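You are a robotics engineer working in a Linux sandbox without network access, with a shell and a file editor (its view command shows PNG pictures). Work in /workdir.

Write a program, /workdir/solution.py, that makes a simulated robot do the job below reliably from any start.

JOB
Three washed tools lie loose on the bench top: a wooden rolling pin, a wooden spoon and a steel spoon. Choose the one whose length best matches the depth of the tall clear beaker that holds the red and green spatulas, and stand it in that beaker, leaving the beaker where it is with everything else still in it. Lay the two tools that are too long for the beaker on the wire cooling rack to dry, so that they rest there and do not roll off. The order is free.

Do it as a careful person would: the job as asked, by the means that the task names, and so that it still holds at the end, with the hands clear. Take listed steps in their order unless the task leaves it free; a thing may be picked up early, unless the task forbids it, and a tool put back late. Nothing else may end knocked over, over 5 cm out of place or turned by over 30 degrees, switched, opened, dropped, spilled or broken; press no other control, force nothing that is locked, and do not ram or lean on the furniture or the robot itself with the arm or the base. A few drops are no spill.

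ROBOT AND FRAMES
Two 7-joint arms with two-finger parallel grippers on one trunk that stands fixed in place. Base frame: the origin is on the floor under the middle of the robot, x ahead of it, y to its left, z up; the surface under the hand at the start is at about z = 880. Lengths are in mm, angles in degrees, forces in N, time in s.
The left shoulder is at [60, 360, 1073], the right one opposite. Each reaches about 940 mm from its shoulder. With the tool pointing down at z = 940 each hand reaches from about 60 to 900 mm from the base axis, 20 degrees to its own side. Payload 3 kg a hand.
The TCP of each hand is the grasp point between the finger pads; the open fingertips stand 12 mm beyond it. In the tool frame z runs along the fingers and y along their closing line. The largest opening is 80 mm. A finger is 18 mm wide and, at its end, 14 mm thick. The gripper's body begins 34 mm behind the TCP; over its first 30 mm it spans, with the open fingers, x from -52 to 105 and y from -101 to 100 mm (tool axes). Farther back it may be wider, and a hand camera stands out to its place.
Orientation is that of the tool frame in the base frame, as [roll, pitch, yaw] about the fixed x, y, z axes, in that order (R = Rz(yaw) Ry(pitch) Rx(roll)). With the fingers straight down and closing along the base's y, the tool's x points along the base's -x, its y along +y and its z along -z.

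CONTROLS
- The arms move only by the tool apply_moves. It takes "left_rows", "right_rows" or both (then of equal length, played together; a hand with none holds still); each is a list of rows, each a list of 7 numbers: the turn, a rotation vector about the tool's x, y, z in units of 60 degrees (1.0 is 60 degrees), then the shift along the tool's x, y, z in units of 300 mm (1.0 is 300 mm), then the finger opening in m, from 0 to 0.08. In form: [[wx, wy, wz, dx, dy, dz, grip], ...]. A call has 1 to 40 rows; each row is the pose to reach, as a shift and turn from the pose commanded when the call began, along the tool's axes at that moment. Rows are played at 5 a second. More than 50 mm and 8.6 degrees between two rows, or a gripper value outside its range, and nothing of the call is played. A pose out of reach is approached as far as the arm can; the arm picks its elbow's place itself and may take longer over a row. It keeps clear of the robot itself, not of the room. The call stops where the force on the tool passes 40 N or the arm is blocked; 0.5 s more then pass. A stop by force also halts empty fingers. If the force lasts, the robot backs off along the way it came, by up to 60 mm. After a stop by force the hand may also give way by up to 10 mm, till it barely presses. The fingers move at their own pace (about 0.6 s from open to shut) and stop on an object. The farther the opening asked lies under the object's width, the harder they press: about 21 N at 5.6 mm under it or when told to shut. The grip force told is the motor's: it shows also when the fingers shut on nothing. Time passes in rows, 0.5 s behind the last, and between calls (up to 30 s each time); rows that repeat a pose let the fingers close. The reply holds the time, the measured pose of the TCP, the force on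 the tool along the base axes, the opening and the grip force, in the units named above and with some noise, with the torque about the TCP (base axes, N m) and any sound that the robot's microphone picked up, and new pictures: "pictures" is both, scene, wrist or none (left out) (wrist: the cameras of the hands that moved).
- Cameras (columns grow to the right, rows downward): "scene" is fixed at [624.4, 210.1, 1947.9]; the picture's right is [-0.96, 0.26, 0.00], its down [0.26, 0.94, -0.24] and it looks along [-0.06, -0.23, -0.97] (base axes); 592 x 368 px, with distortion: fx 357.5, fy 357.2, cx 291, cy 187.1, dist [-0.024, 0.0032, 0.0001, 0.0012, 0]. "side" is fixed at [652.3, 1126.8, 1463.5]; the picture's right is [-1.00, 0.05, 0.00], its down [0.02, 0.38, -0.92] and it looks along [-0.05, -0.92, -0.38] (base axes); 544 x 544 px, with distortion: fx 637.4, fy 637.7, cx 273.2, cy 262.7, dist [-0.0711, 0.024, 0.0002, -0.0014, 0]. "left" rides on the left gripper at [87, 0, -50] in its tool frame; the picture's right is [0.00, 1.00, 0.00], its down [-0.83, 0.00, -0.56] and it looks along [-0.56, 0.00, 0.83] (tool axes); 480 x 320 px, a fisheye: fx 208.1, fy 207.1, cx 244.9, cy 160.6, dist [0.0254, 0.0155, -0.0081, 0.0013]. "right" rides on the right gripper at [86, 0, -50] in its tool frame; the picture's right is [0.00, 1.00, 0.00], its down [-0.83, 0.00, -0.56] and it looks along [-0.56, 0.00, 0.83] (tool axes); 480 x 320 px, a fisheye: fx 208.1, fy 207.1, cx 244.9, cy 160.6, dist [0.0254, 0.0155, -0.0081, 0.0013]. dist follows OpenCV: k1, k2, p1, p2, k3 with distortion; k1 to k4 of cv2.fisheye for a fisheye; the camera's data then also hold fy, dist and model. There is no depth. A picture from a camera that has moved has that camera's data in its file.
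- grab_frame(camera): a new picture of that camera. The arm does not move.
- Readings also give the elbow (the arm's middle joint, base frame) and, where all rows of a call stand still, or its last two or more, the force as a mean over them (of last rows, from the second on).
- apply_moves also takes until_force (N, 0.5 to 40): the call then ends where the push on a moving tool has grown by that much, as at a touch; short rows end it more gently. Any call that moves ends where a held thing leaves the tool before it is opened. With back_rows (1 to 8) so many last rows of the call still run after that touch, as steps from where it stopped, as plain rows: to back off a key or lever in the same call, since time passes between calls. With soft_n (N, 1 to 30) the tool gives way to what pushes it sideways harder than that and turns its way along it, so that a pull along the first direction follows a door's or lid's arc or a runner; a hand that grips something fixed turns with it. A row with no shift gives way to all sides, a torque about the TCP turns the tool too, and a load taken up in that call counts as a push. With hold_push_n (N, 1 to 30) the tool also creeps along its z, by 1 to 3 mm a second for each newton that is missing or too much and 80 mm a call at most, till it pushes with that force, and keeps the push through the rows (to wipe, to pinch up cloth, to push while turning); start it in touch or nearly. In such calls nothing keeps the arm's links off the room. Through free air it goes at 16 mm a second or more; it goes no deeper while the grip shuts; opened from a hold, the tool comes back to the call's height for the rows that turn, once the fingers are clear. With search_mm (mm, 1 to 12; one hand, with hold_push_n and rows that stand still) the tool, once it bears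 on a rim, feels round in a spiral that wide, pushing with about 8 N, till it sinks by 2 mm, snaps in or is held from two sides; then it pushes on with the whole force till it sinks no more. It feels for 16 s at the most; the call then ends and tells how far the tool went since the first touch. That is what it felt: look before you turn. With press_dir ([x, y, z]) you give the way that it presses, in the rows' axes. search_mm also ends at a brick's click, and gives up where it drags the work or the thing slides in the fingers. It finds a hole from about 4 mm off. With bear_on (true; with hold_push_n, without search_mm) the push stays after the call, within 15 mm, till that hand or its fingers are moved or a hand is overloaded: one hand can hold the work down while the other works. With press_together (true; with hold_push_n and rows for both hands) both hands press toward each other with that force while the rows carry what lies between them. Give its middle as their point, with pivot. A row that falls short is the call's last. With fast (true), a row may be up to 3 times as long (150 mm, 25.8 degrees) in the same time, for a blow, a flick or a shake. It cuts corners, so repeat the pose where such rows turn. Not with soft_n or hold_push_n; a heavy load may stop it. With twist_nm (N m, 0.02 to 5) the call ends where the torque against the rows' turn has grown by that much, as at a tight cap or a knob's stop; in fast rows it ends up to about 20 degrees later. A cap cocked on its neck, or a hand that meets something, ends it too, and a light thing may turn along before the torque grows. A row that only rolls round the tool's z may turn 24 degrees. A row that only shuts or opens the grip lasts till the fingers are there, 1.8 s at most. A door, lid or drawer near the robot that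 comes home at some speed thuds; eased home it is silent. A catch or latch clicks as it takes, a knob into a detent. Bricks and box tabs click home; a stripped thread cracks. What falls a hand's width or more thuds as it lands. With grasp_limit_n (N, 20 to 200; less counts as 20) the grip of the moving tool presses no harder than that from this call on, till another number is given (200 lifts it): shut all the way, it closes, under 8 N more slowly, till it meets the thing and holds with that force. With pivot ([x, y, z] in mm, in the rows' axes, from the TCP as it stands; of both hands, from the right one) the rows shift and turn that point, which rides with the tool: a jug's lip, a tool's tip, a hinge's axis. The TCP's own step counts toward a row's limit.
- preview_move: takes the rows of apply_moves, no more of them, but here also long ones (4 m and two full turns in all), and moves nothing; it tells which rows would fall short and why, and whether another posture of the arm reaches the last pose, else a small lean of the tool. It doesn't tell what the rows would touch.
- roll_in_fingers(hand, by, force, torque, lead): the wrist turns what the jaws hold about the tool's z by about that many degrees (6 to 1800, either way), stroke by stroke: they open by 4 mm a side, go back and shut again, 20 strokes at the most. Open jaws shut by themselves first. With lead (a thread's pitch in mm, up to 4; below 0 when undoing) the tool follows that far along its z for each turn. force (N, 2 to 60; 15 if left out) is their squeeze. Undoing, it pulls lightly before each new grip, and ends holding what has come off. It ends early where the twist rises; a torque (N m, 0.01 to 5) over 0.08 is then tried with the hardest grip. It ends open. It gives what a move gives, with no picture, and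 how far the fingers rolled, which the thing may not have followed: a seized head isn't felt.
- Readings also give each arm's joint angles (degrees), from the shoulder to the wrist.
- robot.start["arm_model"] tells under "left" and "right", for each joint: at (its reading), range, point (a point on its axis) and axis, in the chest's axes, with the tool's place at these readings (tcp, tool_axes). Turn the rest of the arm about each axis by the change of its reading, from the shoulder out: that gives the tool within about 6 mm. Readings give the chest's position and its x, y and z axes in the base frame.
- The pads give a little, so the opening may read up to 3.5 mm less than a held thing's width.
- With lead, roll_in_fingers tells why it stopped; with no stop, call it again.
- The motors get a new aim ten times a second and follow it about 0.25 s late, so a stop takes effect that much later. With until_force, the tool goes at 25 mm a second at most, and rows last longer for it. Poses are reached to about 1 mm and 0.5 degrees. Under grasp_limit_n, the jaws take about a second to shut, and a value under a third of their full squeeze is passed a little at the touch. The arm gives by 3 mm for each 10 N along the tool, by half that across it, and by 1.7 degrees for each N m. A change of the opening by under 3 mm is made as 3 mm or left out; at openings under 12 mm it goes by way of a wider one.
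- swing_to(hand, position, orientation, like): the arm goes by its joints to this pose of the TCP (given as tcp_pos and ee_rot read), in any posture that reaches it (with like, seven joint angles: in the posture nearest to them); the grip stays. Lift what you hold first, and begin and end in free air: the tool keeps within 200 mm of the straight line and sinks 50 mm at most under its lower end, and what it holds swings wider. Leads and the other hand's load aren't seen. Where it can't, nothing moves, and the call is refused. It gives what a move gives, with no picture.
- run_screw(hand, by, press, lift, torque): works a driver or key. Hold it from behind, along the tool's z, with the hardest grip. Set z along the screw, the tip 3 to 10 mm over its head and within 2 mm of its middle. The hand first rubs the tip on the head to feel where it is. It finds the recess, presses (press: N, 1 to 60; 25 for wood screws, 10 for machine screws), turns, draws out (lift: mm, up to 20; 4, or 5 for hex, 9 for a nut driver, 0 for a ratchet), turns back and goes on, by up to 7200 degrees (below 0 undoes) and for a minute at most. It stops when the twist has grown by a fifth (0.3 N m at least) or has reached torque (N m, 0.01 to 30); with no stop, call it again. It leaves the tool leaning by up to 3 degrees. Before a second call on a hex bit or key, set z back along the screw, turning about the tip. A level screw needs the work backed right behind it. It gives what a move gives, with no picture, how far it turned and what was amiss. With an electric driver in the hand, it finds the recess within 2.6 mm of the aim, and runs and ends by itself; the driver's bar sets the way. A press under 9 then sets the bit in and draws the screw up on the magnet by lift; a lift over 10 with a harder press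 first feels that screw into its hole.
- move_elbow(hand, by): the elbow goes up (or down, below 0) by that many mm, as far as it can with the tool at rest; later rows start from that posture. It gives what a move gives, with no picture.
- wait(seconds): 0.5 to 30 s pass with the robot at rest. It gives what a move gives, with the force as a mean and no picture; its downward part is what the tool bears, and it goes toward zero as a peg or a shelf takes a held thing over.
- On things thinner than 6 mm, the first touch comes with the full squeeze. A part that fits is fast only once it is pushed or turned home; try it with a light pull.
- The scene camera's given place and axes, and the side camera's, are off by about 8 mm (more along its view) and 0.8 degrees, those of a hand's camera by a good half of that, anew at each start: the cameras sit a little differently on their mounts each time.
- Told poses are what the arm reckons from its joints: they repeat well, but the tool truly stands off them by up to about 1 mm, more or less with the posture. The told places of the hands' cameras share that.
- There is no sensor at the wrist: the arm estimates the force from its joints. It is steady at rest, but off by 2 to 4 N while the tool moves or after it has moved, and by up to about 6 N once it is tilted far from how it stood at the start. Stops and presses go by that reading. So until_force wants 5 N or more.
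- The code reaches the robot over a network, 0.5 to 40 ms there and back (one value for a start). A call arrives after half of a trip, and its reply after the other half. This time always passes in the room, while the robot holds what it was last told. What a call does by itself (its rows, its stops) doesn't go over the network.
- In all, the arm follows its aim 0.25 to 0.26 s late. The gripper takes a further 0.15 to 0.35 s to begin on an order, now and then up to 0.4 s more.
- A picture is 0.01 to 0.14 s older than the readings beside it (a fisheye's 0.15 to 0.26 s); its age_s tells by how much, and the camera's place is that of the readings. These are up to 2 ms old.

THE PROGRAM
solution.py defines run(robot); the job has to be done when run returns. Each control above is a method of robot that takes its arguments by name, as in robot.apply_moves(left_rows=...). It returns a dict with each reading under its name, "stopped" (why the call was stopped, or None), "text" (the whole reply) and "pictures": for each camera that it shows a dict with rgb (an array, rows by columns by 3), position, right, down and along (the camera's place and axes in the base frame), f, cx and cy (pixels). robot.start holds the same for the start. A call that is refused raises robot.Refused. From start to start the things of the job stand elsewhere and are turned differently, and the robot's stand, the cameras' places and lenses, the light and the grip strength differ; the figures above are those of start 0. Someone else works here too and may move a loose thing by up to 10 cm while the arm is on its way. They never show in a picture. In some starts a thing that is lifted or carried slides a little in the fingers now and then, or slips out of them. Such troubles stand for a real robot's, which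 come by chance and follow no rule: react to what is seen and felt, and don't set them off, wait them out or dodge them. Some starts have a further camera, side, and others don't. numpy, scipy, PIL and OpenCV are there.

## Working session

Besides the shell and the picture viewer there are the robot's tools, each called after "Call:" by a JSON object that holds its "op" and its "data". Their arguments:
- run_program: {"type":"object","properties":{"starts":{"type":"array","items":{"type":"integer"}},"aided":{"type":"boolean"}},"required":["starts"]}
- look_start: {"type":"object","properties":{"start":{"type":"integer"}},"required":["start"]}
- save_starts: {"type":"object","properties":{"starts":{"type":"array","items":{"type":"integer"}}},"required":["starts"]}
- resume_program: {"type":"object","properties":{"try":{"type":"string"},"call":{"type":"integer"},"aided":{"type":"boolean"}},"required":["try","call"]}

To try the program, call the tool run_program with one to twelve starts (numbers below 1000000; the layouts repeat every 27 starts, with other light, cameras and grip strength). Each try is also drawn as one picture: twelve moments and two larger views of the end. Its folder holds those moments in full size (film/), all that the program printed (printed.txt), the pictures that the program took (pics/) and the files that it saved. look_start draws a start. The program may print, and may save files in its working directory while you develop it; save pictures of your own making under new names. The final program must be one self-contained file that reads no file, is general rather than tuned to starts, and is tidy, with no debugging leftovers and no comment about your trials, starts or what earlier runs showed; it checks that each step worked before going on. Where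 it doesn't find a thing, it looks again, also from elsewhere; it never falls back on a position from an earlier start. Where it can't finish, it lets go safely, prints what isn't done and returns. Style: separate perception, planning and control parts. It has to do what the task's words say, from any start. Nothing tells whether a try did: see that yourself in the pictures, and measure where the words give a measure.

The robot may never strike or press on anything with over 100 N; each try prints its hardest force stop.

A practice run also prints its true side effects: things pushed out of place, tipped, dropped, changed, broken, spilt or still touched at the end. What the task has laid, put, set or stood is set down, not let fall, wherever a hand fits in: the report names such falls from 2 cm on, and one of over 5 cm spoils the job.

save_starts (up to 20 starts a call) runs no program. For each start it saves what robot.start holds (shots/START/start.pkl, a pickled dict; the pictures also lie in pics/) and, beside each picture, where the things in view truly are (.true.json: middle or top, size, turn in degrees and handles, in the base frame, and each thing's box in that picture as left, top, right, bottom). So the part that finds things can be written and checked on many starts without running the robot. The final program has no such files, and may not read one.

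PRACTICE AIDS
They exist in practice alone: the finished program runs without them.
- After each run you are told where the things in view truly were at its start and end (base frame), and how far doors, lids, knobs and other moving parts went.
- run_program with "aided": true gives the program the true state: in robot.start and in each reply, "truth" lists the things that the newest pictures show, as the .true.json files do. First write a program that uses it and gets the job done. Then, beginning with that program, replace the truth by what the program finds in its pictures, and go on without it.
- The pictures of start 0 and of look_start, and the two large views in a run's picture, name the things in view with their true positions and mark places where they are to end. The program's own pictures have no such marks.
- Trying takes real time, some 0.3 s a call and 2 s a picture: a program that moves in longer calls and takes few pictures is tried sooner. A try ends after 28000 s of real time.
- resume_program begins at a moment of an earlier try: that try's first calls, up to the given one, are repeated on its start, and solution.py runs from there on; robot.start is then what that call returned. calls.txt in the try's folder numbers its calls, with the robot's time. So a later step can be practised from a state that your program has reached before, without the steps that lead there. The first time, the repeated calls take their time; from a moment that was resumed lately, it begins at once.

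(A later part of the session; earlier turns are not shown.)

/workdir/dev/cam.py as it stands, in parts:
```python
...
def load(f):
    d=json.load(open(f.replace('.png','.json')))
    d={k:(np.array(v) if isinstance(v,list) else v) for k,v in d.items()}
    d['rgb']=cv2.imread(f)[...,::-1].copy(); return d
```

```bash
cd /workdir; cat src/c_plan.py
```

```text
# --------------------------------------------------------------------------------------------
# Planning
# --------------------------------------------------------------------------------------------

SAFE_GAP = 7.0
HANDOVER_GRIP = 19.0
HANDOVER_TILT = 52.0
BEAKER_TILT = 57.0
WRIST_RANGE = 150.0
GIVING_POSTURE = [12.0, 12.0, 0.0, 124.0, 95.0, 76.0, -135.0]  # elbow up, away from the oven


def tool_for(beaker):
    """The tool whose length best matches the beaker's depth."""
    return min(TOOLS, key=lambda tool: abs(tool.length - beaker.depth))


def lies_safely(tool, place, rack):
    """Whether the tool lies on the rack, well away from the edges that it could roll off."""
    half, margin = (130.0, 55.0) if tool is ROLLING_PIN else (tool.length / 2, 25.0)
    ends = rack.local([place.point(-half), place.point(half)])[:, :2]
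    limits = np.array(RACK_SIZE) / 2
    return bool((np.abs(ends) < limits - 12.0).all()
                and (np.abs(ends.mean(axis=0)) < limits - margin).all())


def rest_poses(scene):
    """Poses of the left hand above the trays, from which it overlooks its side of the bench."""
    return [Pose(np.array([560.0, scene.left_edge + aside, 1270.0]), 0.0, 10.0)
            for aside in (210.0, 330.0, 110.0)]


def parking_pose(scene):
    """The right hand waits high over its own side of the bench."""
    return Pose(np.array([450.0, scene.left_edge - 380.0, 1220.0]), 0.0, -10.0)


def survey_poses(scene):
    """Poses of the right hand that overlook the open bench: two for all of it, then closer ones."""
    return [Pose(np.array([x, scene.left_edge - aside, z]), 0.0, tilt)
            for x, aside, z, tilt in ((335, 290, 1260, -4), (680, 290, 1230, 2),
                                      (520, 300, 1170, -8), (340, 440, 1180, -6),
                                      (330, 140, 1170, -6), (680, 440, 1160, -4),
                                      (660, 130, 1160, -4))]


def finger_points(pose, opening):
    half = opening / 2
    points = [(x, side * y, z) for side in (-1, 1) for x in (-9, 0, 9)
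              for y, z in ((half, FINGERTIP), (half + 14, FINGERTIP), (half + 26, -20))]
    return np.array(points) @ pose.axes.T + pose.at


def body_points(pose):
    """Points on the underside of the gripper's body and of its camera."""
    body = [(x, y, -34) for x in (-32, 0, 32) for y in np.linspace(-101, 101, 11)]
    camera = [(x, y, -38) for x in (-52, 55, 80, 105) for y in (-30, 0, 30)]
    return np.array(body + camera) @ pose.axes.T + pose.at


def hand_points(pose, opening):
    return np.concatenate([finger_points(pose, opening), body_points(pose)])


def clearance(points, blocks):
    return min((block.distance(points).min() for block in blocks), default=math.inf)


def strain(pose):
    """How far the right wrist is outside the ring round its shoulder in which it moves freely."""
    reach = level_distance(pose.backed(240.0).at, RIGHT_SHOULDER)
    return max(335.0 - reach, reach - 770.0, 0.0)


def wrist_turns(yaw, period, at):
    """The right hand's headings along yaw at this place, the most relaxed for its wrist first."""
    relaxed = bearing(at - RIGHT_SHOULDER) + 45.0
    first = relaxed + wrap(yaw - relaxed, period)
    second = first - math.copysign(period, first - relaxed)
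    return [az for az in (first, second) if abs(az - relaxed) < WRIST_RANGE]


def cheapest_first(options):
    return [option for _, option in sorted(options, key=lambda pair: pair[0])]


@dataclass(frozen=True, eq=False)
class Grasp:
    """The right hand's pose on a tool that lies at a place, and the room that the hand has.

    layings_of plans where the tool is laid from this grasp; it is None for a handover.
    """
    tool: Tool
    place: Place
    pose: Pose
    opening: float
    room: float
    layings_of: object

    @property
    def offset(self):
        return self.place.local(self.pose.at)

    @property
    def reversed(self):
        """Whether the tool's bowl is on the camera's side of the fingers."""
        return abs(wrap(self.place.yaw - self.pose.az)) > 90.0

    @property
    def level_tilt(self):
        """The hand's tilt at which the tool is level."""
        return self.pose.tilt + (self.place.pitch if self.reversed else -self.place.pitch)

    @property
    def release_opening(self):
        return min(self.opening, self.tool.grip_widths[1] + 8.0)

    def following(self, place):
        """The same grasp on the tool after a small shift across it."""
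        place = replace(place, at=at_height(place.point(place.local(self.place.at)[0]),
                                            self.place.at[2]), pitch=self.place.pitch)
        pose = replace(self.pose, at=place.world(self.offset),
                       az=self.pose.az + wrap(place.yaw - self.place.yaw))
        return replace(self, place=place, pose=pose)

    def handle_end(self, pose):
        """Where the end of the tool's handle is, with the hand at a pose."""
        end = self.place.point(-self.tool.length / 2, up=self.tool.profile[0][2])
        return pose.at + pose.axes @ self.pose.axes.T @ (end - self.pose.at)

    def laying(self, at, az, roll):
        """The hand's pose that lays the tool level with its middle at a point."""
        return Pose(Place(at, az + 180.0 * self.reversed).world(self.offset), az, self.level_tilt,
                    roll)

    def underside(self, pose):
        """Points under the level tool, with the hand at a pose."""
        return Place(pose.at, pose.az + 180.0 * self.reversed).world(self.tool.underside
                                                                     - self.offset)


def grasps(tool, scene, layings_of, rise=0.0):
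    """The right hand's ways to take a tool, the best first.

    The fingers reach as deep as what lies under them allows, less rise. For a handover they hold
    the spoon's neck, with its bowl on the camera's side.
    """
    place = scene.tools[tool]
    blocks = scene.obstacles(but=tool) + scene.bearers
    blocks = [block for block in blocks if block.distance(at_height(place.at, 0.0)) < 300.0]
    own = tool.blocks(place)
    places = tool.grip_places if layings_of else tool.grip_places[:2]
    turns = wrist_turns(place.yaw + 180.0, 180.0 if layings_of else 360.0, place.at)
    tilts, rolls = (0.0, -10.0, -20.0, 10.0), (0.0,)
    if tool is ROLLING_PIN:
        tilts, rolls = (0.0,), (0.0, 8.0, -8.0, 15.0, -15.0, 22.0, -22.0)
    elif layings_of:
        tilts, rolls = (*tilts, 20.0), (0.0, 8.0, -8.0, 15.0, -15.0)
    options = []
    for (i, along), (j, az), tilt, roll, narrowing in itertools.product(
            enumerate(places), enumerate(turns), tilts, rolls, (0.0, 11.0)):
        opening = tool.opening - narrowing
        pitch = place.pitch * math.cos(math.radians(az - place.yaw))
        spot = place.point(along, up=tool.section(along)[1] + rise)
        pose = Pose(spot, az, tilt + pitch, roll).backed(-1.0)
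        fingers = finger_points(pose, opening)
        floor = ground(fingers, scene.bearers, 3.0)
        short = max((floor + 1.5 - fingers[:, 2]).max() / -pose.axes[2, 2], 0.0)
        if short > 13.0:
            continue
        pose = pose.backed(short)
        if clearance(body_points(pose), own) < 3.0:
            continue
        points = hand_points(pose, opening)
        room = min(clearance(points, [block for block in blocks if block.top > floor.max()]),
                   body_points(pose)[:, 2].min() - floor.max())
        cost = (i + j + abs(roll) / 5 + abs(tilt) / 6 + narrowing / 6 + short / 2
                + strain(pose) / 4 + 5 * max(0.0, SAFE_GAP - room))
        options.append((cost, Grasp(tool, place, pose, opening, room, layings_of)))
    return cheapest_first(options)


def varied(options):
    """The grasps without those that are much like a better one."""
    kinds = {}
    for grasp in options:
        pose = grasp.pose
        kinds.setdefault((round(pose.az), round(pose.tilt / 10), round(pose.roll / 15)), grasp)
    return list(kinds.values())


def is_cramped(tool, scene):
    """Whether the hand has little room at the tool, so that another had better go first."""
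    options = grasps(tool, scene, rack_layings)
    return not options or options[0].room < SAFE_GAP


def approach_pose(grasp):
    return grasp.pose.backed(150.0 if grasp.tool.wooden else 120.0)


def inspection_poses(grasp):
    """Poses above a grasp from which the hand's camera has the tool before it, the best first."""
    pose, spare = grasp.pose, grasp.tool.length / 2 - 150.0
    above = at_height(pose.at, approach_pose(grasp).at[2])
    return [Pose(above - max(spare + back, 0.0) * heading(pose.az), pose.az, tilt)
            for back, tilt in ((-20.0, -12.0), (40.0, 0.0))] + [approach_pose(grasp)]


def hover_pose(grasp):
    """The last pose before the fingers go down; the end of the tool's body is still in view."""
    back = 50.0 if grasp.tool is ROLLING_PIN else 0.0
    pose = grasp.pose.backed(grasp.tool.top + 24.0)
    return replace(pose, at=pose.at - back * heading(pose.az), tilt=pose.tilt - back / 8)


def layings(grasp, spots, scene):
    """The right hand's poses that lay its tool on spots, given as (cost, middle, yaw, period)."""
    blocks = scene.obstacles(but=grasp.tool)
    rolls = (0.0, 7.0, -7.0, 14.0, -14.0, 20.0, -20.0)
    options = []
    for cost, middle, yaw, period in spots:
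        for k, az in enumerate(wrist_turns(yaw, period, middle)):
            gap = clearance(grasp.underside(grasp.laying(middle, az, 0.0)) * (1, 1, 0), blocks)
            for roll in rolls if gap > 6.0 else ():
                pose = grasp.laying(middle, az, roll)
                points = hand_points(pose, grasp.release_opening)
                depth = middle[2] - points[:, 2].min()
                room = clearance(points, blocks)
                if room > 3.0 and depth < 1.0:
                    options.append((cost + abs(az - grasp.pose.az) / 90 + k / 2 + strain(pose) / 6
                                    + abs(roll - grasp.pose.roll) / 14 + abs(roll) / 14
                                    + max(0.0, 14.0 - room) + max(0.0, 25.0 - gap) / 2, pose))
    return cheapest_first(options)


def rack_layings(grasp, scene):
    """The pin goes down the rack's middle, far from its edges, and the spoon beside it."""
    rack = scene.rack
    near = math.copysign(1.0, heading(rack.yaw + 90) @ (RIGHT_SHOULDER - rack.at))
    if grasp.tool is ROLLING_PIN:
        lanes, shifts = (-12, 5, -30, 22, -48, 40), (0, -20, 20, -40, 40)
    else:
        lanes, shifts = (78, 90, 62, -78, -90, -62, 30, -30), (0, -22, 22)
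    spots = [(2 * i + j, rack.point(shift, near * lane, RACK_HEIGHT), rack.yaw, 180.0)
             for (i, lane), (j, shift) in itertools.product(enumerate(lanes), enumerate(shifts))]
    return layings(grasp, spots, scene)


def free_spots(scene, but):
    """Points of the open bench, each with the room round it, the roomiest first."""
    spots = np.array([(x, scene.left_edge - aside, 0.0)
                      for x in range(360, 641, 40) for aside in range(120, 441, 40)])
    blocks = scene.obstacles(but) + scene.bearers
    gaps = np.min([block.distance(spots) for block in blocks], axis=0)
    return [(at_height(spots[k], BENCH_Z), gaps[k]) for k in np.argsort(-gaps)]


def bench_layings(grasp, scene):
    """Poses that lay a spoon on the open bench, so that it can be taken for a handover next."""
    return layings(grasp, [(k / 2, spot, bearing(spot - RIGHT_SHOULDER) + 45.0 + turn
                            + 180.0 * (not grasp.reversed), 360.0)
                           for k, (spot, _) in enumerate(free_spots(scene, grasp.tool)[:3])
                           for turn in (0.0, 45.0, -45.0, 80.0, -80.0)], scene)


def left_layings(tool, scene):
    """Poses in which the left hand has the tool that hangs from it nearly level on the bench."""
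    return [Pose(spot + (tool.length / 2 - HANDOVER_GRIP) * heading(az) + 16.0 * UP, az,
                 HANDOVER_TILT - 86.0)
            for spot, _ in free_spots(scene, tool)[:12] for az in (-45.0, -90.0, 0.0)]


def carry_routes(grasp, start, goal, scene):
    """Ways for a level tool from the start to just above the goal, the best first.

    They keep the tool close over whatever is under it, so that it cannot fall far, and turn it
    where its ends stay over the bench.
    """
    blocks = scene.obstacles(but=grasp.tool) + scene.bearers
    known = np.concatenate([grasp.underside(start), grasp.underside(goal),
                            scene.bearers[0].corners])[:, :2]
    low = np.minimum(known.min(axis=0), (220.0, scene.left_edge - 520.0)) - 10.0
    far = known[:, 0].max() + 10.0
    start = replace(start, tilt=grasp.level_tilt)
    vias = [start.at] + [np.array([x, scene.left_edge - aside, start.at[2]])
                         for x in (440.0, 530.0, 620.0) for aside in (220.0, 310.0, 400.0)]
    options = []
    for via, on_the_spot in itertools.product(vias, (False, True)):
        corners = [start, replace(start, at=via)] + [replace(goal, at=via)] * on_the_spot + [goal]
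        legs = [[a] + a.steps_to(b, 15.0, 5.0) for a, b in zip(corners, corners[1:])]
        route, cost = [], 0.0
        for leg in legs:
            points = np.array([np.concatenate([grasp.underside(pose), body_points(pose)])
                               for pose in leg])
            floor = ground(points, blocks, 22.0)
            lifts = (floor + np.where(floor > BENCH_Z, 14.0, 5.0) - points[..., 2]).max(axis=1)
            heights = lifts + [pose.at[2] for pose in leg]
            route += staircase(leg, heights)
            outside = np.maximum((low - points[..., :2]).max(axis=(1, 2)),
                                 points[..., 0].max(axis=1) - far).clip(0.0)
            drops = (heights - grasp.offset[2] - BENCH_Z) / 20
            cost += (1.0 + drops ** 2 + outside + [strain(pose) / 20 for pose in leg])[1:].sum()
        options.append((cost, distinct(route)))
    return cheapest_first(options)


def staircase(poses, heights):
    """The corners of a way along poses that is level or upright, and never under their heights."""
    corners, level = [], -math.inf
    for a, b, need in zip(poses, poses[1:], np.maximum(heights[:-1], heights[1:])):
        if level - 12.0 < need <= level + 2.0:
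            corners.pop()
        else:
            level = need
            corners.append(a.raised_to(level))
        corners.append(b.raised_to(level))
    return corners


def distinct(poses):
    kept = poses[:1]
    for pose in poses[1:]:
        if len(kept[-1].steps_to(pose, 2.0, 1.0)) > 1:
            kept.append(pose)
    return kept


def giving_pose(grasp, scene):
    """The right hand holds the spoon upright over the open bench, its handle up."""
    at = np.array([520.0, scene.left_edge - 240.0, BENCH_Z + 200.0])
    return Pose(at, 90.0, 90.0 + grasp.level_tilt)


def taking_pose(top):
    """The left hand's fingers lie on the flat sides of a handle that ends at top."""
    return Pose(top - HANDOVER_GRIP * UP, 0.0, HANDOVER_TILT)


def beaker_views(beaker):
    """Poses of the left hand that show the rim and both spatulas: two high and two low ones."""
    return [Pose(beaker.rim - back * heading(beaker.az + turn) + up * UP, beaker.az + turn, tilt)
            for turn, back, up, tilt in ((-32, 170, 150, 45), (0, 140, 165, 42),
                                         (0, 125, 50, 55), (-25, 120, 45, 57))]


def beaker_path(beaker, hang, facing=-1, roll=0.0, aside=0.0):
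    """Poses of the left hand that lower a spoon, whose tip is hang below the TCP, into the beaker.

    The spoon goes down beside the middle, where the scraper stands, with its back to that. The
    hand stays on the robot's side, so that its body passes the spatulas' handles and the rim.
    """
    def pose(back, beside, z, tilt):
        at = beaker.rim - back * heading(beaker.az) + facing * beside * heading(beaker.az + 90)
        return Pose(at_height(at, z), beaker.az, BEAKER_TILT + tilt, roll)

    rim_z = beaker.rim[2]
    return (pose(44.0, 10.0 + aside, rim_z + hang + 28.0, 6.0),
            pose(36.0, 10.0 + aside, rim_z + hang - 42.0, 3.0),
            pose(25.0, 7.0 + aside / 2, rim_z + 58.0, 0.0),
            pose(23.0, 3.5, max(beaker.floor_z + hang + 1.0, rim_z + 4.0), 0.0))


def righting_roll(upright, beaker, hang):
    """The left hand's roll that gives a hanging spoon's tip its usual place beside the handle."""
    aside = (upright.tip - upright.top) @ heading(beaker.az + 90)
    return float(np.clip(math.degrees((12.0 * upright.facing - aside) / hang), -6.0, 6.0))
```

```bash
cd /workdir; cat src/d_control.py; cat dev/build.sh; cat dev/log.py; cat dev/drop.py
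```

```text
# --------------------------------------------------------------------------------------------
# Control
# --------------------------------------------------------------------------------------------


class Arm:
    """Moves one hand along poses; readings holds the robot's latest reply for both hands."""

    ROWS_PER_CALL, PREVIEW_ROWS = 20, 40

    def __init__(self, robot, side, readings):
        self.robot, self.side, self.readings = robot, side, readings
        self.opening, self.posture = 80.0, None
        self.pose = self._measured(0.0)

    @property
    def at(self):
        return np.array(self.readings[self.side + "_tcp_pos"], dtype=float)

    @property
    def axes(self):
        angles = self.readings[self.side + "_ee_rot"]
        return Rotation.from_euler("xyz", angles, degrees=True).as_matrix()

    @property
    def width(self):
        return float(self.readings[self.side + "_width"])

    @property
    def joints(self):
        return list(self.readings[self.side + "_joint angles"])

    @property
    def holding(self):
        return self.opening == 0 and self.width >= 1.0

    def check_hold(self):
        if not self.holding:
            raise Setback(f"it slipped out of the {self.side} hand")

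    def _measured(self, near_az):
        turn = Rotation.from_matrix(self.axes @ np.diag([-1.0, 1.0, -1.0]))
        az, roll, pitch = turn.as_euler("ZXY", degrees=True)
        return Pose(self.at, near_az + wrap(az - near_az), -pitch, roll)

    def _steps(self, waypoints, step, turn):
        return [pose for a, b in zip((self.pose, *waypoints), waypoints)
                for pose in a.steps_to(b, step, turn)]

    def _rows(self, poses):
        at, axes = self.at, self.axes
        rows = []
        for pose in poses:
            turn = Rotation.from_matrix(axes.T @ pose.axes).as_rotvec(degrees=True)
            shift = axes.T @ (pose.at - at)
            rows.append([float(v) for v in (*turn / 60, *shift / 300, self.opening / 1000)])
        return {self.side + "_rows": rows}

    def _miss(self, pose):
        turn = Rotation.from_matrix(self.axes.T @ pose.axes).magnitude()
        return np.linalg.norm(pose.at - self.at) + 150.0 * turn

    def can_reach(self, *waypoints):
        steps = self._steps(waypoints, 250.0, 45.0)
        try:
            reply = self.robot.preview_move(**self._rows(steps[-self.PREVIEW_ROWS:]))
        except self.robot.Refused:
            return False
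        return "every row is in reach" in reply["text"]

    def try_move(self, *waypoints, step=40.0, turn=7.5, **stops):
        """Follows the waypoints and returns why it stopped short, or None."""
        steps = self._steps(waypoints, step, turn)
        steps.append(steps[-1])
        while steps:
            part, steps = steps[:self.ROWS_PER_CALL], steps[self.ROWS_PER_CALL:]
            self.readings.update(self.robot.apply_moves(**self._rows(part), **stops))
            self.pose = self._measured(min([self.pose] + part, key=self._miss).az)
            if self.readings["stopped"] or self._miss(part[-1]) > 15.0:
                return self.readings["stopped"] or f"the {self.side} hand fell short"
        self.pose = waypoints[-1]
        return None

    def move(self, *waypoints, **options):
        stopped = self.try_move(*waypoints, **options)
        if stopped:
            raise Setback(stopped)

    def feel(self, *waypoints, step=3.0, force=7.0):
        """Moves gently and returns whether the hand, or what it holds, touched something.

        The force reading jumps when the arm reverses, so a light touch needs a run-up the same way.
        """
        stopped = self.try_move(*waypoints, step=step, until_force=force)
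        if stopped and "force" not in stopped:
            raise Setback(stopped)
        return bool(stopped)

    def swing(self, pose, joints):
        """Goes through free air to a pose, in the posture that is nearest to these joint angles."""
        with warnings.catch_warnings():
            warnings.simplefilter("ignore")  # a level hand has many sets of angles; any will do
            angles = Rotation.from_matrix(pose.axes).as_euler("xyz", degrees=True)
        self.readings.update(self.robot.swing_to(hand=self.side, position=pose.at.tolist(),
                                                 orientation=angles.tolist(), like=joints))
        self.pose = self._measured(pose.az)
        if self.readings["stopped"]:
            raise Setback(self.readings["stopped"])

    def go_home(self, pose):
        """Goes to a pose high in the air, in the posture that the arm first had there."""
        stopped = self.try_move(pose)
        self.posture = self.posture or self.joints
        strayed = np.abs(np.subtract(self.posture, self.joints)).max() > 12.0
        if (stopped or strayed) and self.at[2] > BENCH_Z + 150.0:
            with contextlib.suppress(self.robot.Refused):
                self.swing(pose, self.posture)

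    def grip(self, opening):
        """Sets the opening and waits for the fingers."""
        self.opening = opening
        rows = [[0.0] * 6 + [opening / 1000]] * 4
        self.readings.update(self.robot.apply_moves(**{self.side + "_rows": rows}))


class Job:
    """Does the task tool by tool, and looks at the bench again after every step."""

    ROUNDS, PATIENCE = 30, 9
    RISES = (0.0, 9.0, 0.0, -9.0)

    def __init__(self, robot):
        self.troubles = (Setback, robot.Refused)
        self.scene = Scene()
        self.eyes = Eyes(robot, self.scene)
        readings = dict(robot.start)
        self.left, self.right = Arm(robot, "left", readings), Arm(robot, "right", readings)
        self.taken = set()
        self.bench_before, self.beaker_before = [], []
        self.short = self.grasp = None
        self.standing = self.maybe_standing = False
        self.tries, self.empty_grips = Counter(), Counter()
        self.patience = self.PATIENCE

    def run(self):
        """Goes on till all is done, or till many rounds in a row got no tool into a hand."""
        for _ in range(self.ROUNDS):
            self.patience -= 1
            try:
                self.look_round()
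                if not self.waiting():
                    return
                self.work_on(self.next_tool())
            except self.troubles as trouble:
                print(f"Setback: {trouble}")
            self.clear_hands()
            if self.patience <= 0:
                return

    def waiting(self):
        """The tools that are not known to be in their places."""
        return [tool for tool in TOOLS
                if not (self.standing if tool is self.short else self.is_on_rack(tool))]

    def is_on_rack(self, tool):
        place = self.scene.tools.get(tool)
        return (place is not None and (tool in self.taken or self.eyes.is_clear(tool))
                and lies_safely(tool, place, self.scene.rack))

    def next_tool(self):
        seen = [tool for tool in self.waiting() if tool in self.scene.tools]
        if not seen:
            raise self.unseen("a tool")
        return min(seen, key=lambda tool: self.tries[tool] // 3 + is_cramped(tool, self.scene))

    def unseen(self, thing):
        """The setback of a search that found nothing; a few of those end the job."""
        self.patience -= 2
        self.eyes.doubted.clear()
        return Setback(f"{thing} is nowhere in view")

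    def work_on(self, tool):
        """The short tool is laid on the open bench first if it cannot be taken for a handover."""
        grasp = self.pick(tool, [None, bench_layings] if tool is self.short else [rack_layings])
        if grasp.layings_of:
            self.shift(grasp)
        else:
            self.stand_in_beaker(grasp)

    # Looking

    def look_from(self, arm, pose):
        arm.move(pose)
        return self.eyes.look(arm)

    def look_round(self):
        if not self.scene.trays:
            self.eyes.trays([self.look_from(self.left, pose)
                             for pose in rest_poses(self.scene)[:2]])
        if not self.short:
            self.find_beaker()
            self.short = tool_for(self.scene.beaker)
        if self.maybe_standing:
            self.look_into_beaker()
        self.survey()

    def survey(self):
        """Finds the rack and the tools; a spoon that has slipped away is sought by what changed."""
        wanted = [tool for tool in TOOLS if not (tool is self.short and self.standing)]
        views = self.overlook(wanted)
        if self.short in self.taken.intersection(wanted) and not self.eyes.is_clear(self.short):
            self.eyes.dropped(self.short, views, self.bench_before)
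        else:
            self.bench_before = views

    def overlook(self, wanted):
        """Looks over the bench, from more places while the rack or a tool is not seen clearly."""
        self.scene.tools.clear()
        self.right.opening = 80.0
        first, *others = survey_poses(self.scene)
        self.left.go_home(rest_poses(self.scene)[0])
        self.right.go_home(first)
        views = [self.eyes.look(self.left), self.eyes.look(self.right)]
        for pose in others:
            self.right.try_move(pose)
            views.append(self.eyes.look(self.right))
            if self.eyes.rack(views) and self.eyes.tools(views, wanted):
                return views
        if not self.scene.rack:
            raise self.unseen("the rack")
        self.eyes.tools(views, wanted)
        return views

    def sight_beaker(self):
        """Finds the beaker from afar and measures it from above; returns those pictures."""
        guesses = []
        for pose in rest_poses(self.scene):
            guesses.append(self.eyes.spot_beaker(self.look_from(self.left, pose)))
            if guesses[-1].score >= self.eyes.CLEAR_BEAKER:
                break
        for guess in sorted(guesses, key=lambda guess: -guess.score):
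            views = [self.look_from(self.left, pose) for pose in beaker_views(guess)[:2]]
            if self.eyes.measure_beaker(views, guess):
                return views
        raise self.unseen("the beaker")

    def find_beaker(self):
        views = self.sight_beaker()
        poses = beaker_views(self.scene.beaker)
        self.beaker_before = [(pose, self.look_from(self.left, pose)) for pose in poses[2:]]
        self.left.move(poses[1])
        views += [view for _, view in self.beaker_before]
        self.eyes.measure_beaker(views, self.scene.beaker)

    def look_into_beaker(self):
        """Compares the beaker with how it looked at first, to tell whether the tool is in it."""
        arm, above = self.left, beaker_views(self.scene.beaker)[1]
        arm.opening = 80.0
        arm.move(above)
        self.standing = any(self.eyes.newcomer(before, self.look_from(arm, pose))
                            for pose, before in self.beaker_before)
        self.maybe_standing = False
        arm.move(above)

    # Taking and laying with the right hand

    def reachable_grasp(self, tool, purposes):
        """The best grasp in reach, for the first purpose that has one; others after many tries."""
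        rise = self.RISES[self.empty_grips[tool] % len(self.RISES)]
        for layings_of in purposes:
            options = varied(grasp for grasp in grasps(tool, self.scene, layings_of, rise)
                             if grasp.room > 0.0)
            worn = self.tries[tool] // 4
            for grasp in options[worn:14] + options[:worn]:
                there = (approach_pose(grasp), grasp.pose)
                if self.right.can_reach(*there) and (not layings_of or any(
                        self.right.can_reach(*there, goal)
                        for goal in layings_of(grasp, self.scene)[:10])):
                    return grasp
        raise Setback(f"no grasp on the {tool.name} is in reach")

    def aim(self, tool, purposes):
        """Brings the open fingers over a tool, following it if it moves; returns the grasp."""
        arm, moved = self.right, math.inf
        for attempt in range(6):
            grasp = self.reachable_grasp(tool, purposes)
            purposes = purposes[purposes.index(grasp.layings_of):]
            arm.opening = grasp.opening
            if moved > 20.0 or abs(grasp.pose.az - arm.pose.az) > 60.0:
                moved = self.inspect(grasp)
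                continue
            arm.move(hover_pose(grasp), step=30.0)
            moved = self.eyes.track(tool, self.eyes.look(arm))
            if moved < 4.0 + attempt:
                return grasp.following(self.scene.tools[tool])
            arm.move(arm.pose.backed(70.0))
            moved = math.inf
        raise Setback(f"the {tool.name} does not keep still")

    def inspect(self, grasp):
        """Looks at a tool from close by and returns how far it is from where it seemed to be."""
        for pose in filter(self.right.can_reach, inspection_poses(grasp)):
            self.right.try_move(pose)
            view = self.eyes.look(self.right)
            moved = self.eyes.track(grasp.tool, view)
            if moved < math.inf:
                self.eyes.neighbours(grasp.tool, view)
                return moved
        self.eyes.doubt(grasp.tool)
        raise Setback(f"the {grasp.tool.name} is not where it seemed to be")

    def pick(self, tool, purposes):
        self.tries[tool] += 1
        arm, grasp = self.right, self.aim(tool, purposes)
        arm.move(grasp.pose.backed(tool.top + 16.0), step=20.0)
        if arm.feel(grasp.pose.backed(6.0), step=5.0, force=10.0):
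            self.empty_grips[tool] += 1
            raise Setback(f"the fingers met something over the {tool.name}")
        arm.feel(grasp.pose, step=1.5)
        arm.grip(0.0)
        if not tool.grip_widths[0] <= arm.width <= tool.grip_widths[1]:
            self.empty_grips[tool] += 1
            arm.grip(grasp.opening)
            raise Setback(f"the fingers did not shut on the {tool.name}")
        self.taken.add(tool)
        self.patience = self.PATIENCE
        self.grasp = replace(grasp, pose=arm.pose)
        return self.grasp

    def carry(self, grasp, goals):
        """Takes the held tool to just above the first goal that is in reach, and returns that."""
        arm = self.right
        for goal in goals[:25]:
            if not arm.can_reach(goal):
                continue
            for route in carry_routes(grasp, arm.pose, goal, self.scene)[:6]:
                if arm.can_reach(*route, goal):
                    for pose in route:
                        arm.move(pose, step=12.0 if grasp.tool is ROLLING_PIN else 18.0, turn=5.0)
                        arm.check_hold()
                    return goal
        raise Setback(f"no place for the {grasp.tool.name} is in reach")

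    def set_down(self, arm, z, opening):
        """Lowers a hand till what it holds is borne, at about this height, and lets go."""
        if not (arm.feel(arm.pose.raised_to(z + 5.0), force=14.0)
                or arm.feel(arm.pose.raised_to(z - 14.0), step=2.0)):
            raise Setback("nothing bore the tool where it was to lie")
        arm.move(arm.pose.moved(0.7 * UP))
        arm.grip(opening)

    def shift(self, grasp):
        """Lays the held tool in the best of its layings."""
        goal = self.carry(grasp, grasp.layings_of(grasp, self.scene))
        self.set_down(self.right, goal.at[2], grasp.release_opening)

    # Standing a tool in the beaker

    def stand_in_beaker(self, grasp):
        self.hand_over(grasp)
        self.maybe_standing = True
        if not self.eyes.beaker_in_place(self.look_from(self.left,
                                                        beaker_views(self.scene.beaker)[1])):
            self.sight_beaker()
        self.lower_into_beaker(grasp.tool)

    def hand_over(self, grasp):
        """Turns the tool upright and passes it to the left hand, which takes its handle's end."""
        left, right = self.left, self.right
        giver = giving_pose(grasp, self.scene)
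        right.move(right.pose.raised_to(BENCH_Z + 90.0), step=15.0)
        right.move(Pose(at_height(giver.at, BENCH_Z + 180.0), giver.az), step=30.0)
        right.swing(giver, GIVING_POSTURE)
        right.move(giver)
        taker = taking_pose(grasp.handle_end(giver))
        left.opening = 44.0
        left.move(taker.backed(130.0).moved(30.0 * UP))
        for _ in range(3):
            view = self.look_from(left, taker.backed(55.0))
            right.check_hold()
            frame = Pose(right.at, 0.0)
            upright = self.eyes.upright(view, grasp.tool, frame, grasp.offset[0], True)
            taker = taking_pose(upright.top) if upright else taker
            left.move(taker.backed(35.0), taker, step=10.0)
            left.grip(0.0)
            if left.holding and left.width < 7.0:
                break
            left.grip(44.0)
        else:
            raise Setback("the left hand did not get hold of the handle")
        right.grip(30.0)
        right.move(giver.backed(40.0), step=10.0)
        right.move(giver.backed(110.0).moved(60.0 * UP))
        left.check_hold()

    def lower_into_beaker(self, tool):
        """Feels the hanging tool down to the beaker's floor, past the spatulas, and lets go."""
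        arm, beaker, hang = self.left, self.scene.beaker, tool.length - HANDOVER_GRIP
        above = beaker_path(beaker, hang)[0]
        arm.move(arm.pose.raised_to(above.at[2]), above, step=20.0)
        for aside in (0.0, 7.0, 14.0, -4.0):
            arm.check_hold()
            frame = replace(arm.pose, tilt=arm.pose.tilt - HANDOVER_TILT)
            upright = self.eyes.upright(self.eyes.look(arm), tool, frame,
                                        HANDOVER_GRIP - tool.length / 2, False)
            lean = (upright.facing, righting_roll(upright, beaker, hang)) if upright else ()
            first, *way = beaker_path(beaker, hang, *lean, aside=aside)
            arm.move(first, first.moved(-12.0 * UP), step=6.0)
            arm.feel(*way, step=4.0)
            if arm.at[2] < way[-1].at[2] + 15.0:
                arm.check_hold()
                arm.grip(14.0)
                return
            arm.move(*[pose for pose in way[::-1] if pose.at[2] > arm.at[2]], above, step=10.0)
        raise Setback(f"the {tool.name} does not go down in the beaker")

    # Letting go

    def clear_hands(self):
        """Sets down whatever a hand still holds, and takes both hands out of the way."""
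        left, right = self.left, self.right
        steps = [self.withdraw_left, self.put_back, self.withdraw_right]
        if left.holding and right.holding:
            left.grip(44.0)
        elif left.holding:
            steps = [self.withdraw_right, self.lay_from_left, self.withdraw_left]
        for step in steps:
            try:
                step()
            except self.troubles as trouble:
                print(f"Setback: {trouble}")

    def withdraw_left(self):
        arm, rest = self.left, rest_poses(self.scene)[0]
        if np.linalg.norm(arm.at - rest.at) > 20.0:
            arm.move(arm.pose.backed(60.0).moved(10.0 * UP), step=10.0)
            arm.opening = arm.opening if arm.holding else 80.0
            arm.move(arm.pose.raised_to(max(arm.at[2], BENCH_Z + 300.0)), rest)

    def withdraw_right(self):
        arm = self.right
        if arm.at[2] < BENCH_Z + 150.0:
            arm.move(arm.pose.backed(70.0), step=10.0)
            arm.move(arm.pose.raised_to(BENCH_Z + 200.0))
        arm.move(parking_pose(self.scene))

    def put_back(self):
        """Lays what the right hand holds where it was taken or, failing that, where it is."""
        arm, grasp = self.right, self.grasp
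        if not arm.holding:
            return
        with contextlib.suppress(Setback):
            arm.move(replace(arm.pose, tilt=grasp.level_tilt))
            self.carry(grasp, [grasp.pose])
        self.set_down(arm, grasp.pose.at[2], grasp.release_opening)

    def lay_from_left(self):
        """Lays the tool that hangs from the left hand on the open bench."""
        arm = self.left
        arm.move(arm.pose.raised_to(max(arm.at[2], BENCH_Z + 370.0)), step=15.0)
        for pose in left_layings(self.short, self.scene):
            if arm.can_reach(pose.raised_to(arm.at[2]), pose):
                arm.move(pose.raised_to(arm.at[2]), pose.moved(40.0 * UP), step=25.0)
                self.set_down(arm, pose.at[2], 30.0)
                return


def run(robot):
    job = Job(robot)
    job.run()
    for tool in job.waiting():
        print(f"Not done: the {tool.name} is not known to be in its place.")
cd /workdir; cat src/a_head.py src/b1_view.py src/b2_bench.py src/b3_beaker.py src/b4_eyes.py src/c_plan.py src/d_control.py > solution.py
for x in "$@"; do cat dev/$x.py >> solution.py; done
python3 -c "import ast;ast.parse(open('solution.py').read())"; python3 -m pyflakes solution.py 2>/dev/null | head


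import pickle, sys, time as _time
LOG=[]; TRUTH={}; TRACE=open('trace.txt','w')
_KEY={ROLLING_PIN:'rolling pin',WOODEN_SPOON:'wooden spoon',STEEL_SPOON:'spoon'}
_T=[0.0]
def _say(*a): print(_T[0],*a,file=TRACE,flush=True)
def _caller(skip):
    f=sys._getframe(2)
    while f.f_code.co_name in skip or f.f_code.co_name.startswith('<'): f=f.f_back
    return f
def _r(v,n=0): return np.round(v,n).astype(int if n==0 else float).tolist()
def _err(name,p,period=360):
    t=TRUTH.get(name)
    if not t: return ''
    c=t.get('centre',t.get('top')); l=Place(np.array([*c[:2],880.]),t['yaw']).local(p.at)
    return 'err %s'%_r([l[0],l[1],wrap(p.yaw-t['yaw'],period)],1)
def _pl(p): return '%s yaw %.0f p %.0f s %.2f'%(_r(p.at),p.yaw,p.pitch,p.score)
_tm=Arm.try_move
def _try_move(s,*w,**k):
    r=_tm(s,*w,**k); d=s.readings; p=w[-1]; _T[0]=d['time_s']; f=_caller(('move','feel','look_from'))
    _say('M',f.f_code.co_name,s.side[0],_r(p.at),round(p.az),round(p.tilt),round(p.roll),'e',_r(s.at-p.at),'q',_r(s.joints),'F',_r(d[s.side+'_ft_force']),'w',s.width,r or '')
    if r and 'as much as was asked' not in r: r='%s %s %s'%(d['time_s'],f.f_code.co_name,r.split('; the comm')[0].split('): ')[-1][:60])
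    return r
Arm.try_move=_try_move
_sw=Arm.swing
def _swing(s,p,j):
    _sw(s,p,j); _T[0]=s.readings['time_s']; _say('S',s.side[0],_r(s.at),_r(s.joints),'w',s.width)
Arm.swing=_swing
_gr=Arm.grip
def _grip(s,o):
    _gr(s,o); _T[0]=s.readings['time_s']; _say('G',s.side[0],o,'w',s.width)
Arm.grip=_grip
_cr=Arm.can_reach
def _can(s,*w):
    r=_cr(s,*w)
    if not r: _say('X',_caller(()).f_code.co_name,s.side[0],_r(w[-1].at),round(w[-1].az),round(w[-1].tilt),round(w[-1].roll))
    return r
Arm.can_reach=_can
class _Rob:
    def __init__(s,r): s._r=r
    def __getattr__(s,n): return getattr(s._r,n)
    def grab_frame(s,**k):
        r=s._r.grab_frame(**k); s.last=r
        for t in r.get('truth') or []: TRUTH[t['name']]=t
        return r
_lk=Eyes.look
def _look(s,arm):
    v=_lk(s,arm); r=s.robot.last; f=_caller(('look_from',))
    LOG.append(dict(cam=arm.side,tag=f.f_code.co_name.replace('overlook','survey'),line=f.f_lineno,pic={k:x for k,x in r['pictures'][arm.side].items() if k!='rgb'},T=dict(TRUTH),seen={t['name'] for t in r.get('truth') or []},at=arm.at,axes=arm.axes,width=arm.width,t=_T[0],pose=(arm.pose.at,arm.pose.az,arm.pose.tilt,arm.pose.roll),mount=s.mounts[arm.side]))
    pickle.dump(LOG,open('log.pkl','wb')); _say('L',len(LOG)-1,arm.side[0],f.f_code.co_name)
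    return v
Eyes.look=_look
def _wrap(name,show):
    old=getattr(Eyes,name)
    def new(s,*a):
        t=_time.process_time(); r=old(s,*a); _say('E',name,show(s,r,*a),'cpu %.1f'%(_time.process_time()-t)); return r
    setattr(Eyes,name,new)
def _bk(s):
    b=s.scene.beaker
    if not b: return ''
    t=TRUTH.get('tool beaker')
    return '%s r %.1f az %.1f s %.2f %s'%(_r(b.rim,1),b.radius,b.az,b.score,'err %s'%_r(b.rim[:2]-t['centre'][:2],1) if t else '')
_wrap('trays',lambda s,r,*a:'edge %.0f'%s.scene.left_edge)
_wrap('rack',lambda s,r,*a:'%s %s'%(r,s.scene.rack and _pl(s.scene.rack)+' '+_err('rack',s.scene.rack,180)))
_wrap('tools',lambda s,r,*a:'%s '%r+' | '.join('%s %s %s'%(t.name[:3],_pl(p),_err(_KEY[t],p,t.period)) for t,p in s.scene.tools.items()))
_wrap('dropped',lambda s,r,t,*a:t in s.scene.tools and '%s %s T %s'%(_pl(s.scene.tools[t]),_err(_KEY[t],s.scene.tools[t]),[TRUTH['spoon'][k] for k in('centre','yaw','tilt')]))
_wrap('track',lambda s,r,t,v:'%s moved %.1f %s %s'%(t.name[:3],r,_pl(s.scene.tools[t]),_err(_KEY[t],s.scene.tools[t],t.period)))
_wrap('spot_beaker',lambda s,r,*a:'%s az %.0f s %.2f'%(_r(r.rim),r.az,r.score))
for _n in('measure_beaker','beaker_in_place'): _wrap(_n,lambda s,r,*a:'%s %s'%(r,_bk(s)))
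_wrap('upright',lambda s,r,v,t,f,*a:r and 'top %s tip %s facing %d s %.2f'%(_r(r.top-f.at,1),_r(r.tip-f.at,1),r.facing,r.score))
_wrap('newcomer',lambda s,r,b,a:'%s %.2f'%(r,newcomer_rate(b,a,s.scene.beaker)))
_run=run
def run(robot):
    _run(_Rob(robot)); print('time',_T[0])


DROPS=[0.28,0.12,0.42]; _DR={'n':0}; CHEAT=False
def _true_steel(scene):
    t=TRUTH['spoon']; return resting(STEEL_SPOON,Place(np.array([*t['centre'][:2],880.]),t['yaw'],score=1.0),scene.bearers)
_ho=Job.hand_over
def _hand_over(s,g):
    _ho(s,g)
    if DROPS:
        a=s.left; a.move(a.pose.toward(beaker_views(s.scene.beaker)[1],DROPS.pop(0))); a.grip(44.0); _DR['n']+=1
        _say('DROP',_r(a.at)); raise Setback('test drop at %s'%_r(a.at))
Job.hand_over=_hand_over
if CHEAT:
    _tl=Eyes.tools
    def _tools(s,views,wanted):
        if len(s.done)<2: return _tl(s,views,wanted)
        if len(views)<8: return False
        r=_tl(s,views[:3],[t for t in wanted if t.wooden])
        if STEEL_SPOON in wanted: s.scene.tools[STEEL_SPOON]=_true_steel(s.scene); _say('TRUE',TRUTH['spoon'])
        return True
    Eyes.tools=_tools
    _tk=Eyes.track
    def _track(s,t,v):
        r=_tk(s,t,v)
        if t is STEEL_SPOON and _DR['n']: s.scene.tools[t]=_true_steel(s.scene); return 0.0
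        return r
    Eyes.track=_track
    _ji=Job.__init__
    def _init(s,r): _ji(s,r); s.eyes.done=s.laid
    Job.__init__=_init
Job.PATIENCE=5
_wt=Job.waiting
Job.waiting=lambda s:[] if s.standing else _wt(s)
```

```bash
cd /workdir; cat dev/sub.py; cat dev/rep.py; cat dev/evd.py; ls; ls runs 2>/dev/null | tail -30; python3 - <<'E'
import json,glob,re
rows=[]
for f in sorted(glob.glob('shots/*/pics/*scene*.true.json')):
    d=json.load(open(f)); d=d if isinstance(d,list) else d.get('things',d)
    s=int(f.split('/')[1])
    r={t['name']:t for t in d}
    rows.append((s,[round(r[k].get('centre',r[k].get('top'))[0]) if k in r else None for k in('rolling pin','wooden spoon','spoon')]))
print(sorted(rows)[:30])
E
```

```text
def sub(p,*pairs):
    s=open(p).read()
    for a,b in pairs:
        if isinstance(a,tuple):
            i=s.index(a[0]); j=s.index(a[1],i) if a[1] else len(s); s=s[:i]+b+s[j:]
        else:
            assert a in s,(p,a); s=s.replace(a,b)
    open(p,'w').write(s)
import sys,glob,pickle,re,numpy as np
for d in sorted(glob.glob('/workdir/runs/%s_*'%sys.argv[1]),key=lambda d:int(d.split('start')[1])):
    T=open(d+'/trace.txt').read().splitlines(); out=[]
    for l in T:
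        w=l.split()
        if w[1]=='M' and w[2]=='set_down' and 'asked' in l:
            e=re.search(r' e \[.*?(-?\d+)\]',l).group(1); out.append('dn%s'%e)
        if w[1]=='M' and w[2] in('lower_into_beaker','pick') and 'asked' in l: out.append(w[2][:3]+re.search(r' e \[.*?(-?\d+)\]',l).group(1))
        if w[1]=='E' and w[2]=='newcomer': out.append('new'+w[4])
        if w[1]=='E' and w[2]=='upright': out.append('up'+(w[-3] if w[3]!='None' else 'None'))
        if w[1]=='E' and w[2]=='spot_beaker': out.append('spot'+w[-3])
        if w[1]=='E' and w[2]=='measure_beaker': out.append('bk'+l.split(' az ')[-1].split(' cpu')[0].replace(' s ','/').replace(' err ','').replace(' ',''))
        if w[1]=='E' and w[2]=='tools' and w[3]=='False': out.append('T?')
        if w[1]=='E' and w[2]=='rack' and w[3]=='False': out.append('R?')
        if w[1]=='E' and w[2]=='rack_moved' and w[3]=='True': out.append('RACKMOVED')
        if w[1]=='E' and w[2]=='track' and float(w[5])>=5: out.append('%s~%s'%(w[3],w[5]))
        if w[1]=='G' and w[3]=='0.0': out.append('G%s%s'%(w[2],w[5]))
    print(d.split('start')[1],' '.join(out),'X%d'%sum(l.split()[1]=='X' for l in T))
exec(open('/workdir/dev/lib.py').read())
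def cases(names):
    for r in names:
        for d in sorted(_g.glob('/workdir/runs/'+r)):
            L=load_run(d); S=new_surveys(L); ref=None; last=None
            for k,s in enumerate(S):
                if len(s)<3: continue
                t=s[-1]['T']['spoon']; 
                if last is not None and np.hypot(*np.subtract(t['centre'][:2],last['centre'][:2]))>40 and t['tilt']<60 and any(e['tag']=='hand_over' and ref[0]['t']<e['t']<s[0]['t'] for e in L):
                    nxt=[e for e in L if e['t']>s[-1]['t'] and e['tag'] in('inspect','aim','survey')][:2]
                    yield d,L,ref,s,t,[e for e in nxt if e['tag']!='survey']
                ref,last=s,t
if __name__=='__main__':
  idx=[int(c) for c in _s.argv[1]]
  for d,L,ref,s,t,close in cases(_s.argv[2:]):
    sc=true_scene(s[-1]['T']); e=sc.left_edge; t0=time.time()
    V=[view(s[k],L).since(view(ref[k],L)) for k in idx if k<min(len(s),len(ref))]
    P=sorted(dropped_candidates(STEEL_SPOON,V,(300,e-520),(980,e+80),sc),key=lambda p:-p.score)
    f=lambda p:'%.2f %s p%.0f z%.0f'%(p.score,perr(p,t).round().astype(int).tolist(),p.pitch,p.point(0,0,9)[2])
    print(d[-11:],'tilt',t['tilt'],'z',t['centre'][2],'|',' | '.join(f(p) for p in P[:2]),'%.1fs'%(time.time()-t0))
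    p=P[0]
    for c in close:
        p=resting(STEEL_SPOON,fit_tool(STEEL_SPOON,[view(c,L)],p,10.0),sc.bearers); print('      ',c['tag'],f(p))
dev
pics
runs
shots
solution.py
src
start0
trace.txt
010_start9
011_start9
012_start0
013_start0
014_start1
014_start2
014_start3
014_start4
014_start5
014_start6
014_start7
014_start8
015_start10
015_start11
015_start12
015_start2
015_start20
015_start4
015_start6
015_start9
016_start12
016_start13
017_start12
017_start16
017_start19
017_start21
018_start12
018_start19
018_start22
018_start23
[(0, [492, 343, 450]), (1, [415, 388, 340]), (2, [455, 284, 395]), (3, [455, 400, 450]), (4, [474, 309, 488]), (5, [577, 605, 359]), (6, [436, 297, 562]), (7, [548, 336, 450]), (8, [421, 450, 600]), (9, [543, 404, 574]), (10, [455, 235, 400]), (11, [485, 264, 569]), (12, [407, 400, 303]), (13, [386, 380, 546]), (14, [455, 400, 286]), (15, [421, 371, 532]), (16, [455, 258, 450]), (17, [523, 388, 311]), (18, [510, 295, 526]), (19, [366, 472, 287]), (20, [595, 291, 450]), (21, [462, 284, 449]), (22, [545, 370, 550]), (23, [312, 450, 500]), (24, [523, 315, 575]), (25, [317, 629, 443]), (26, [455, 367, 542])]
```

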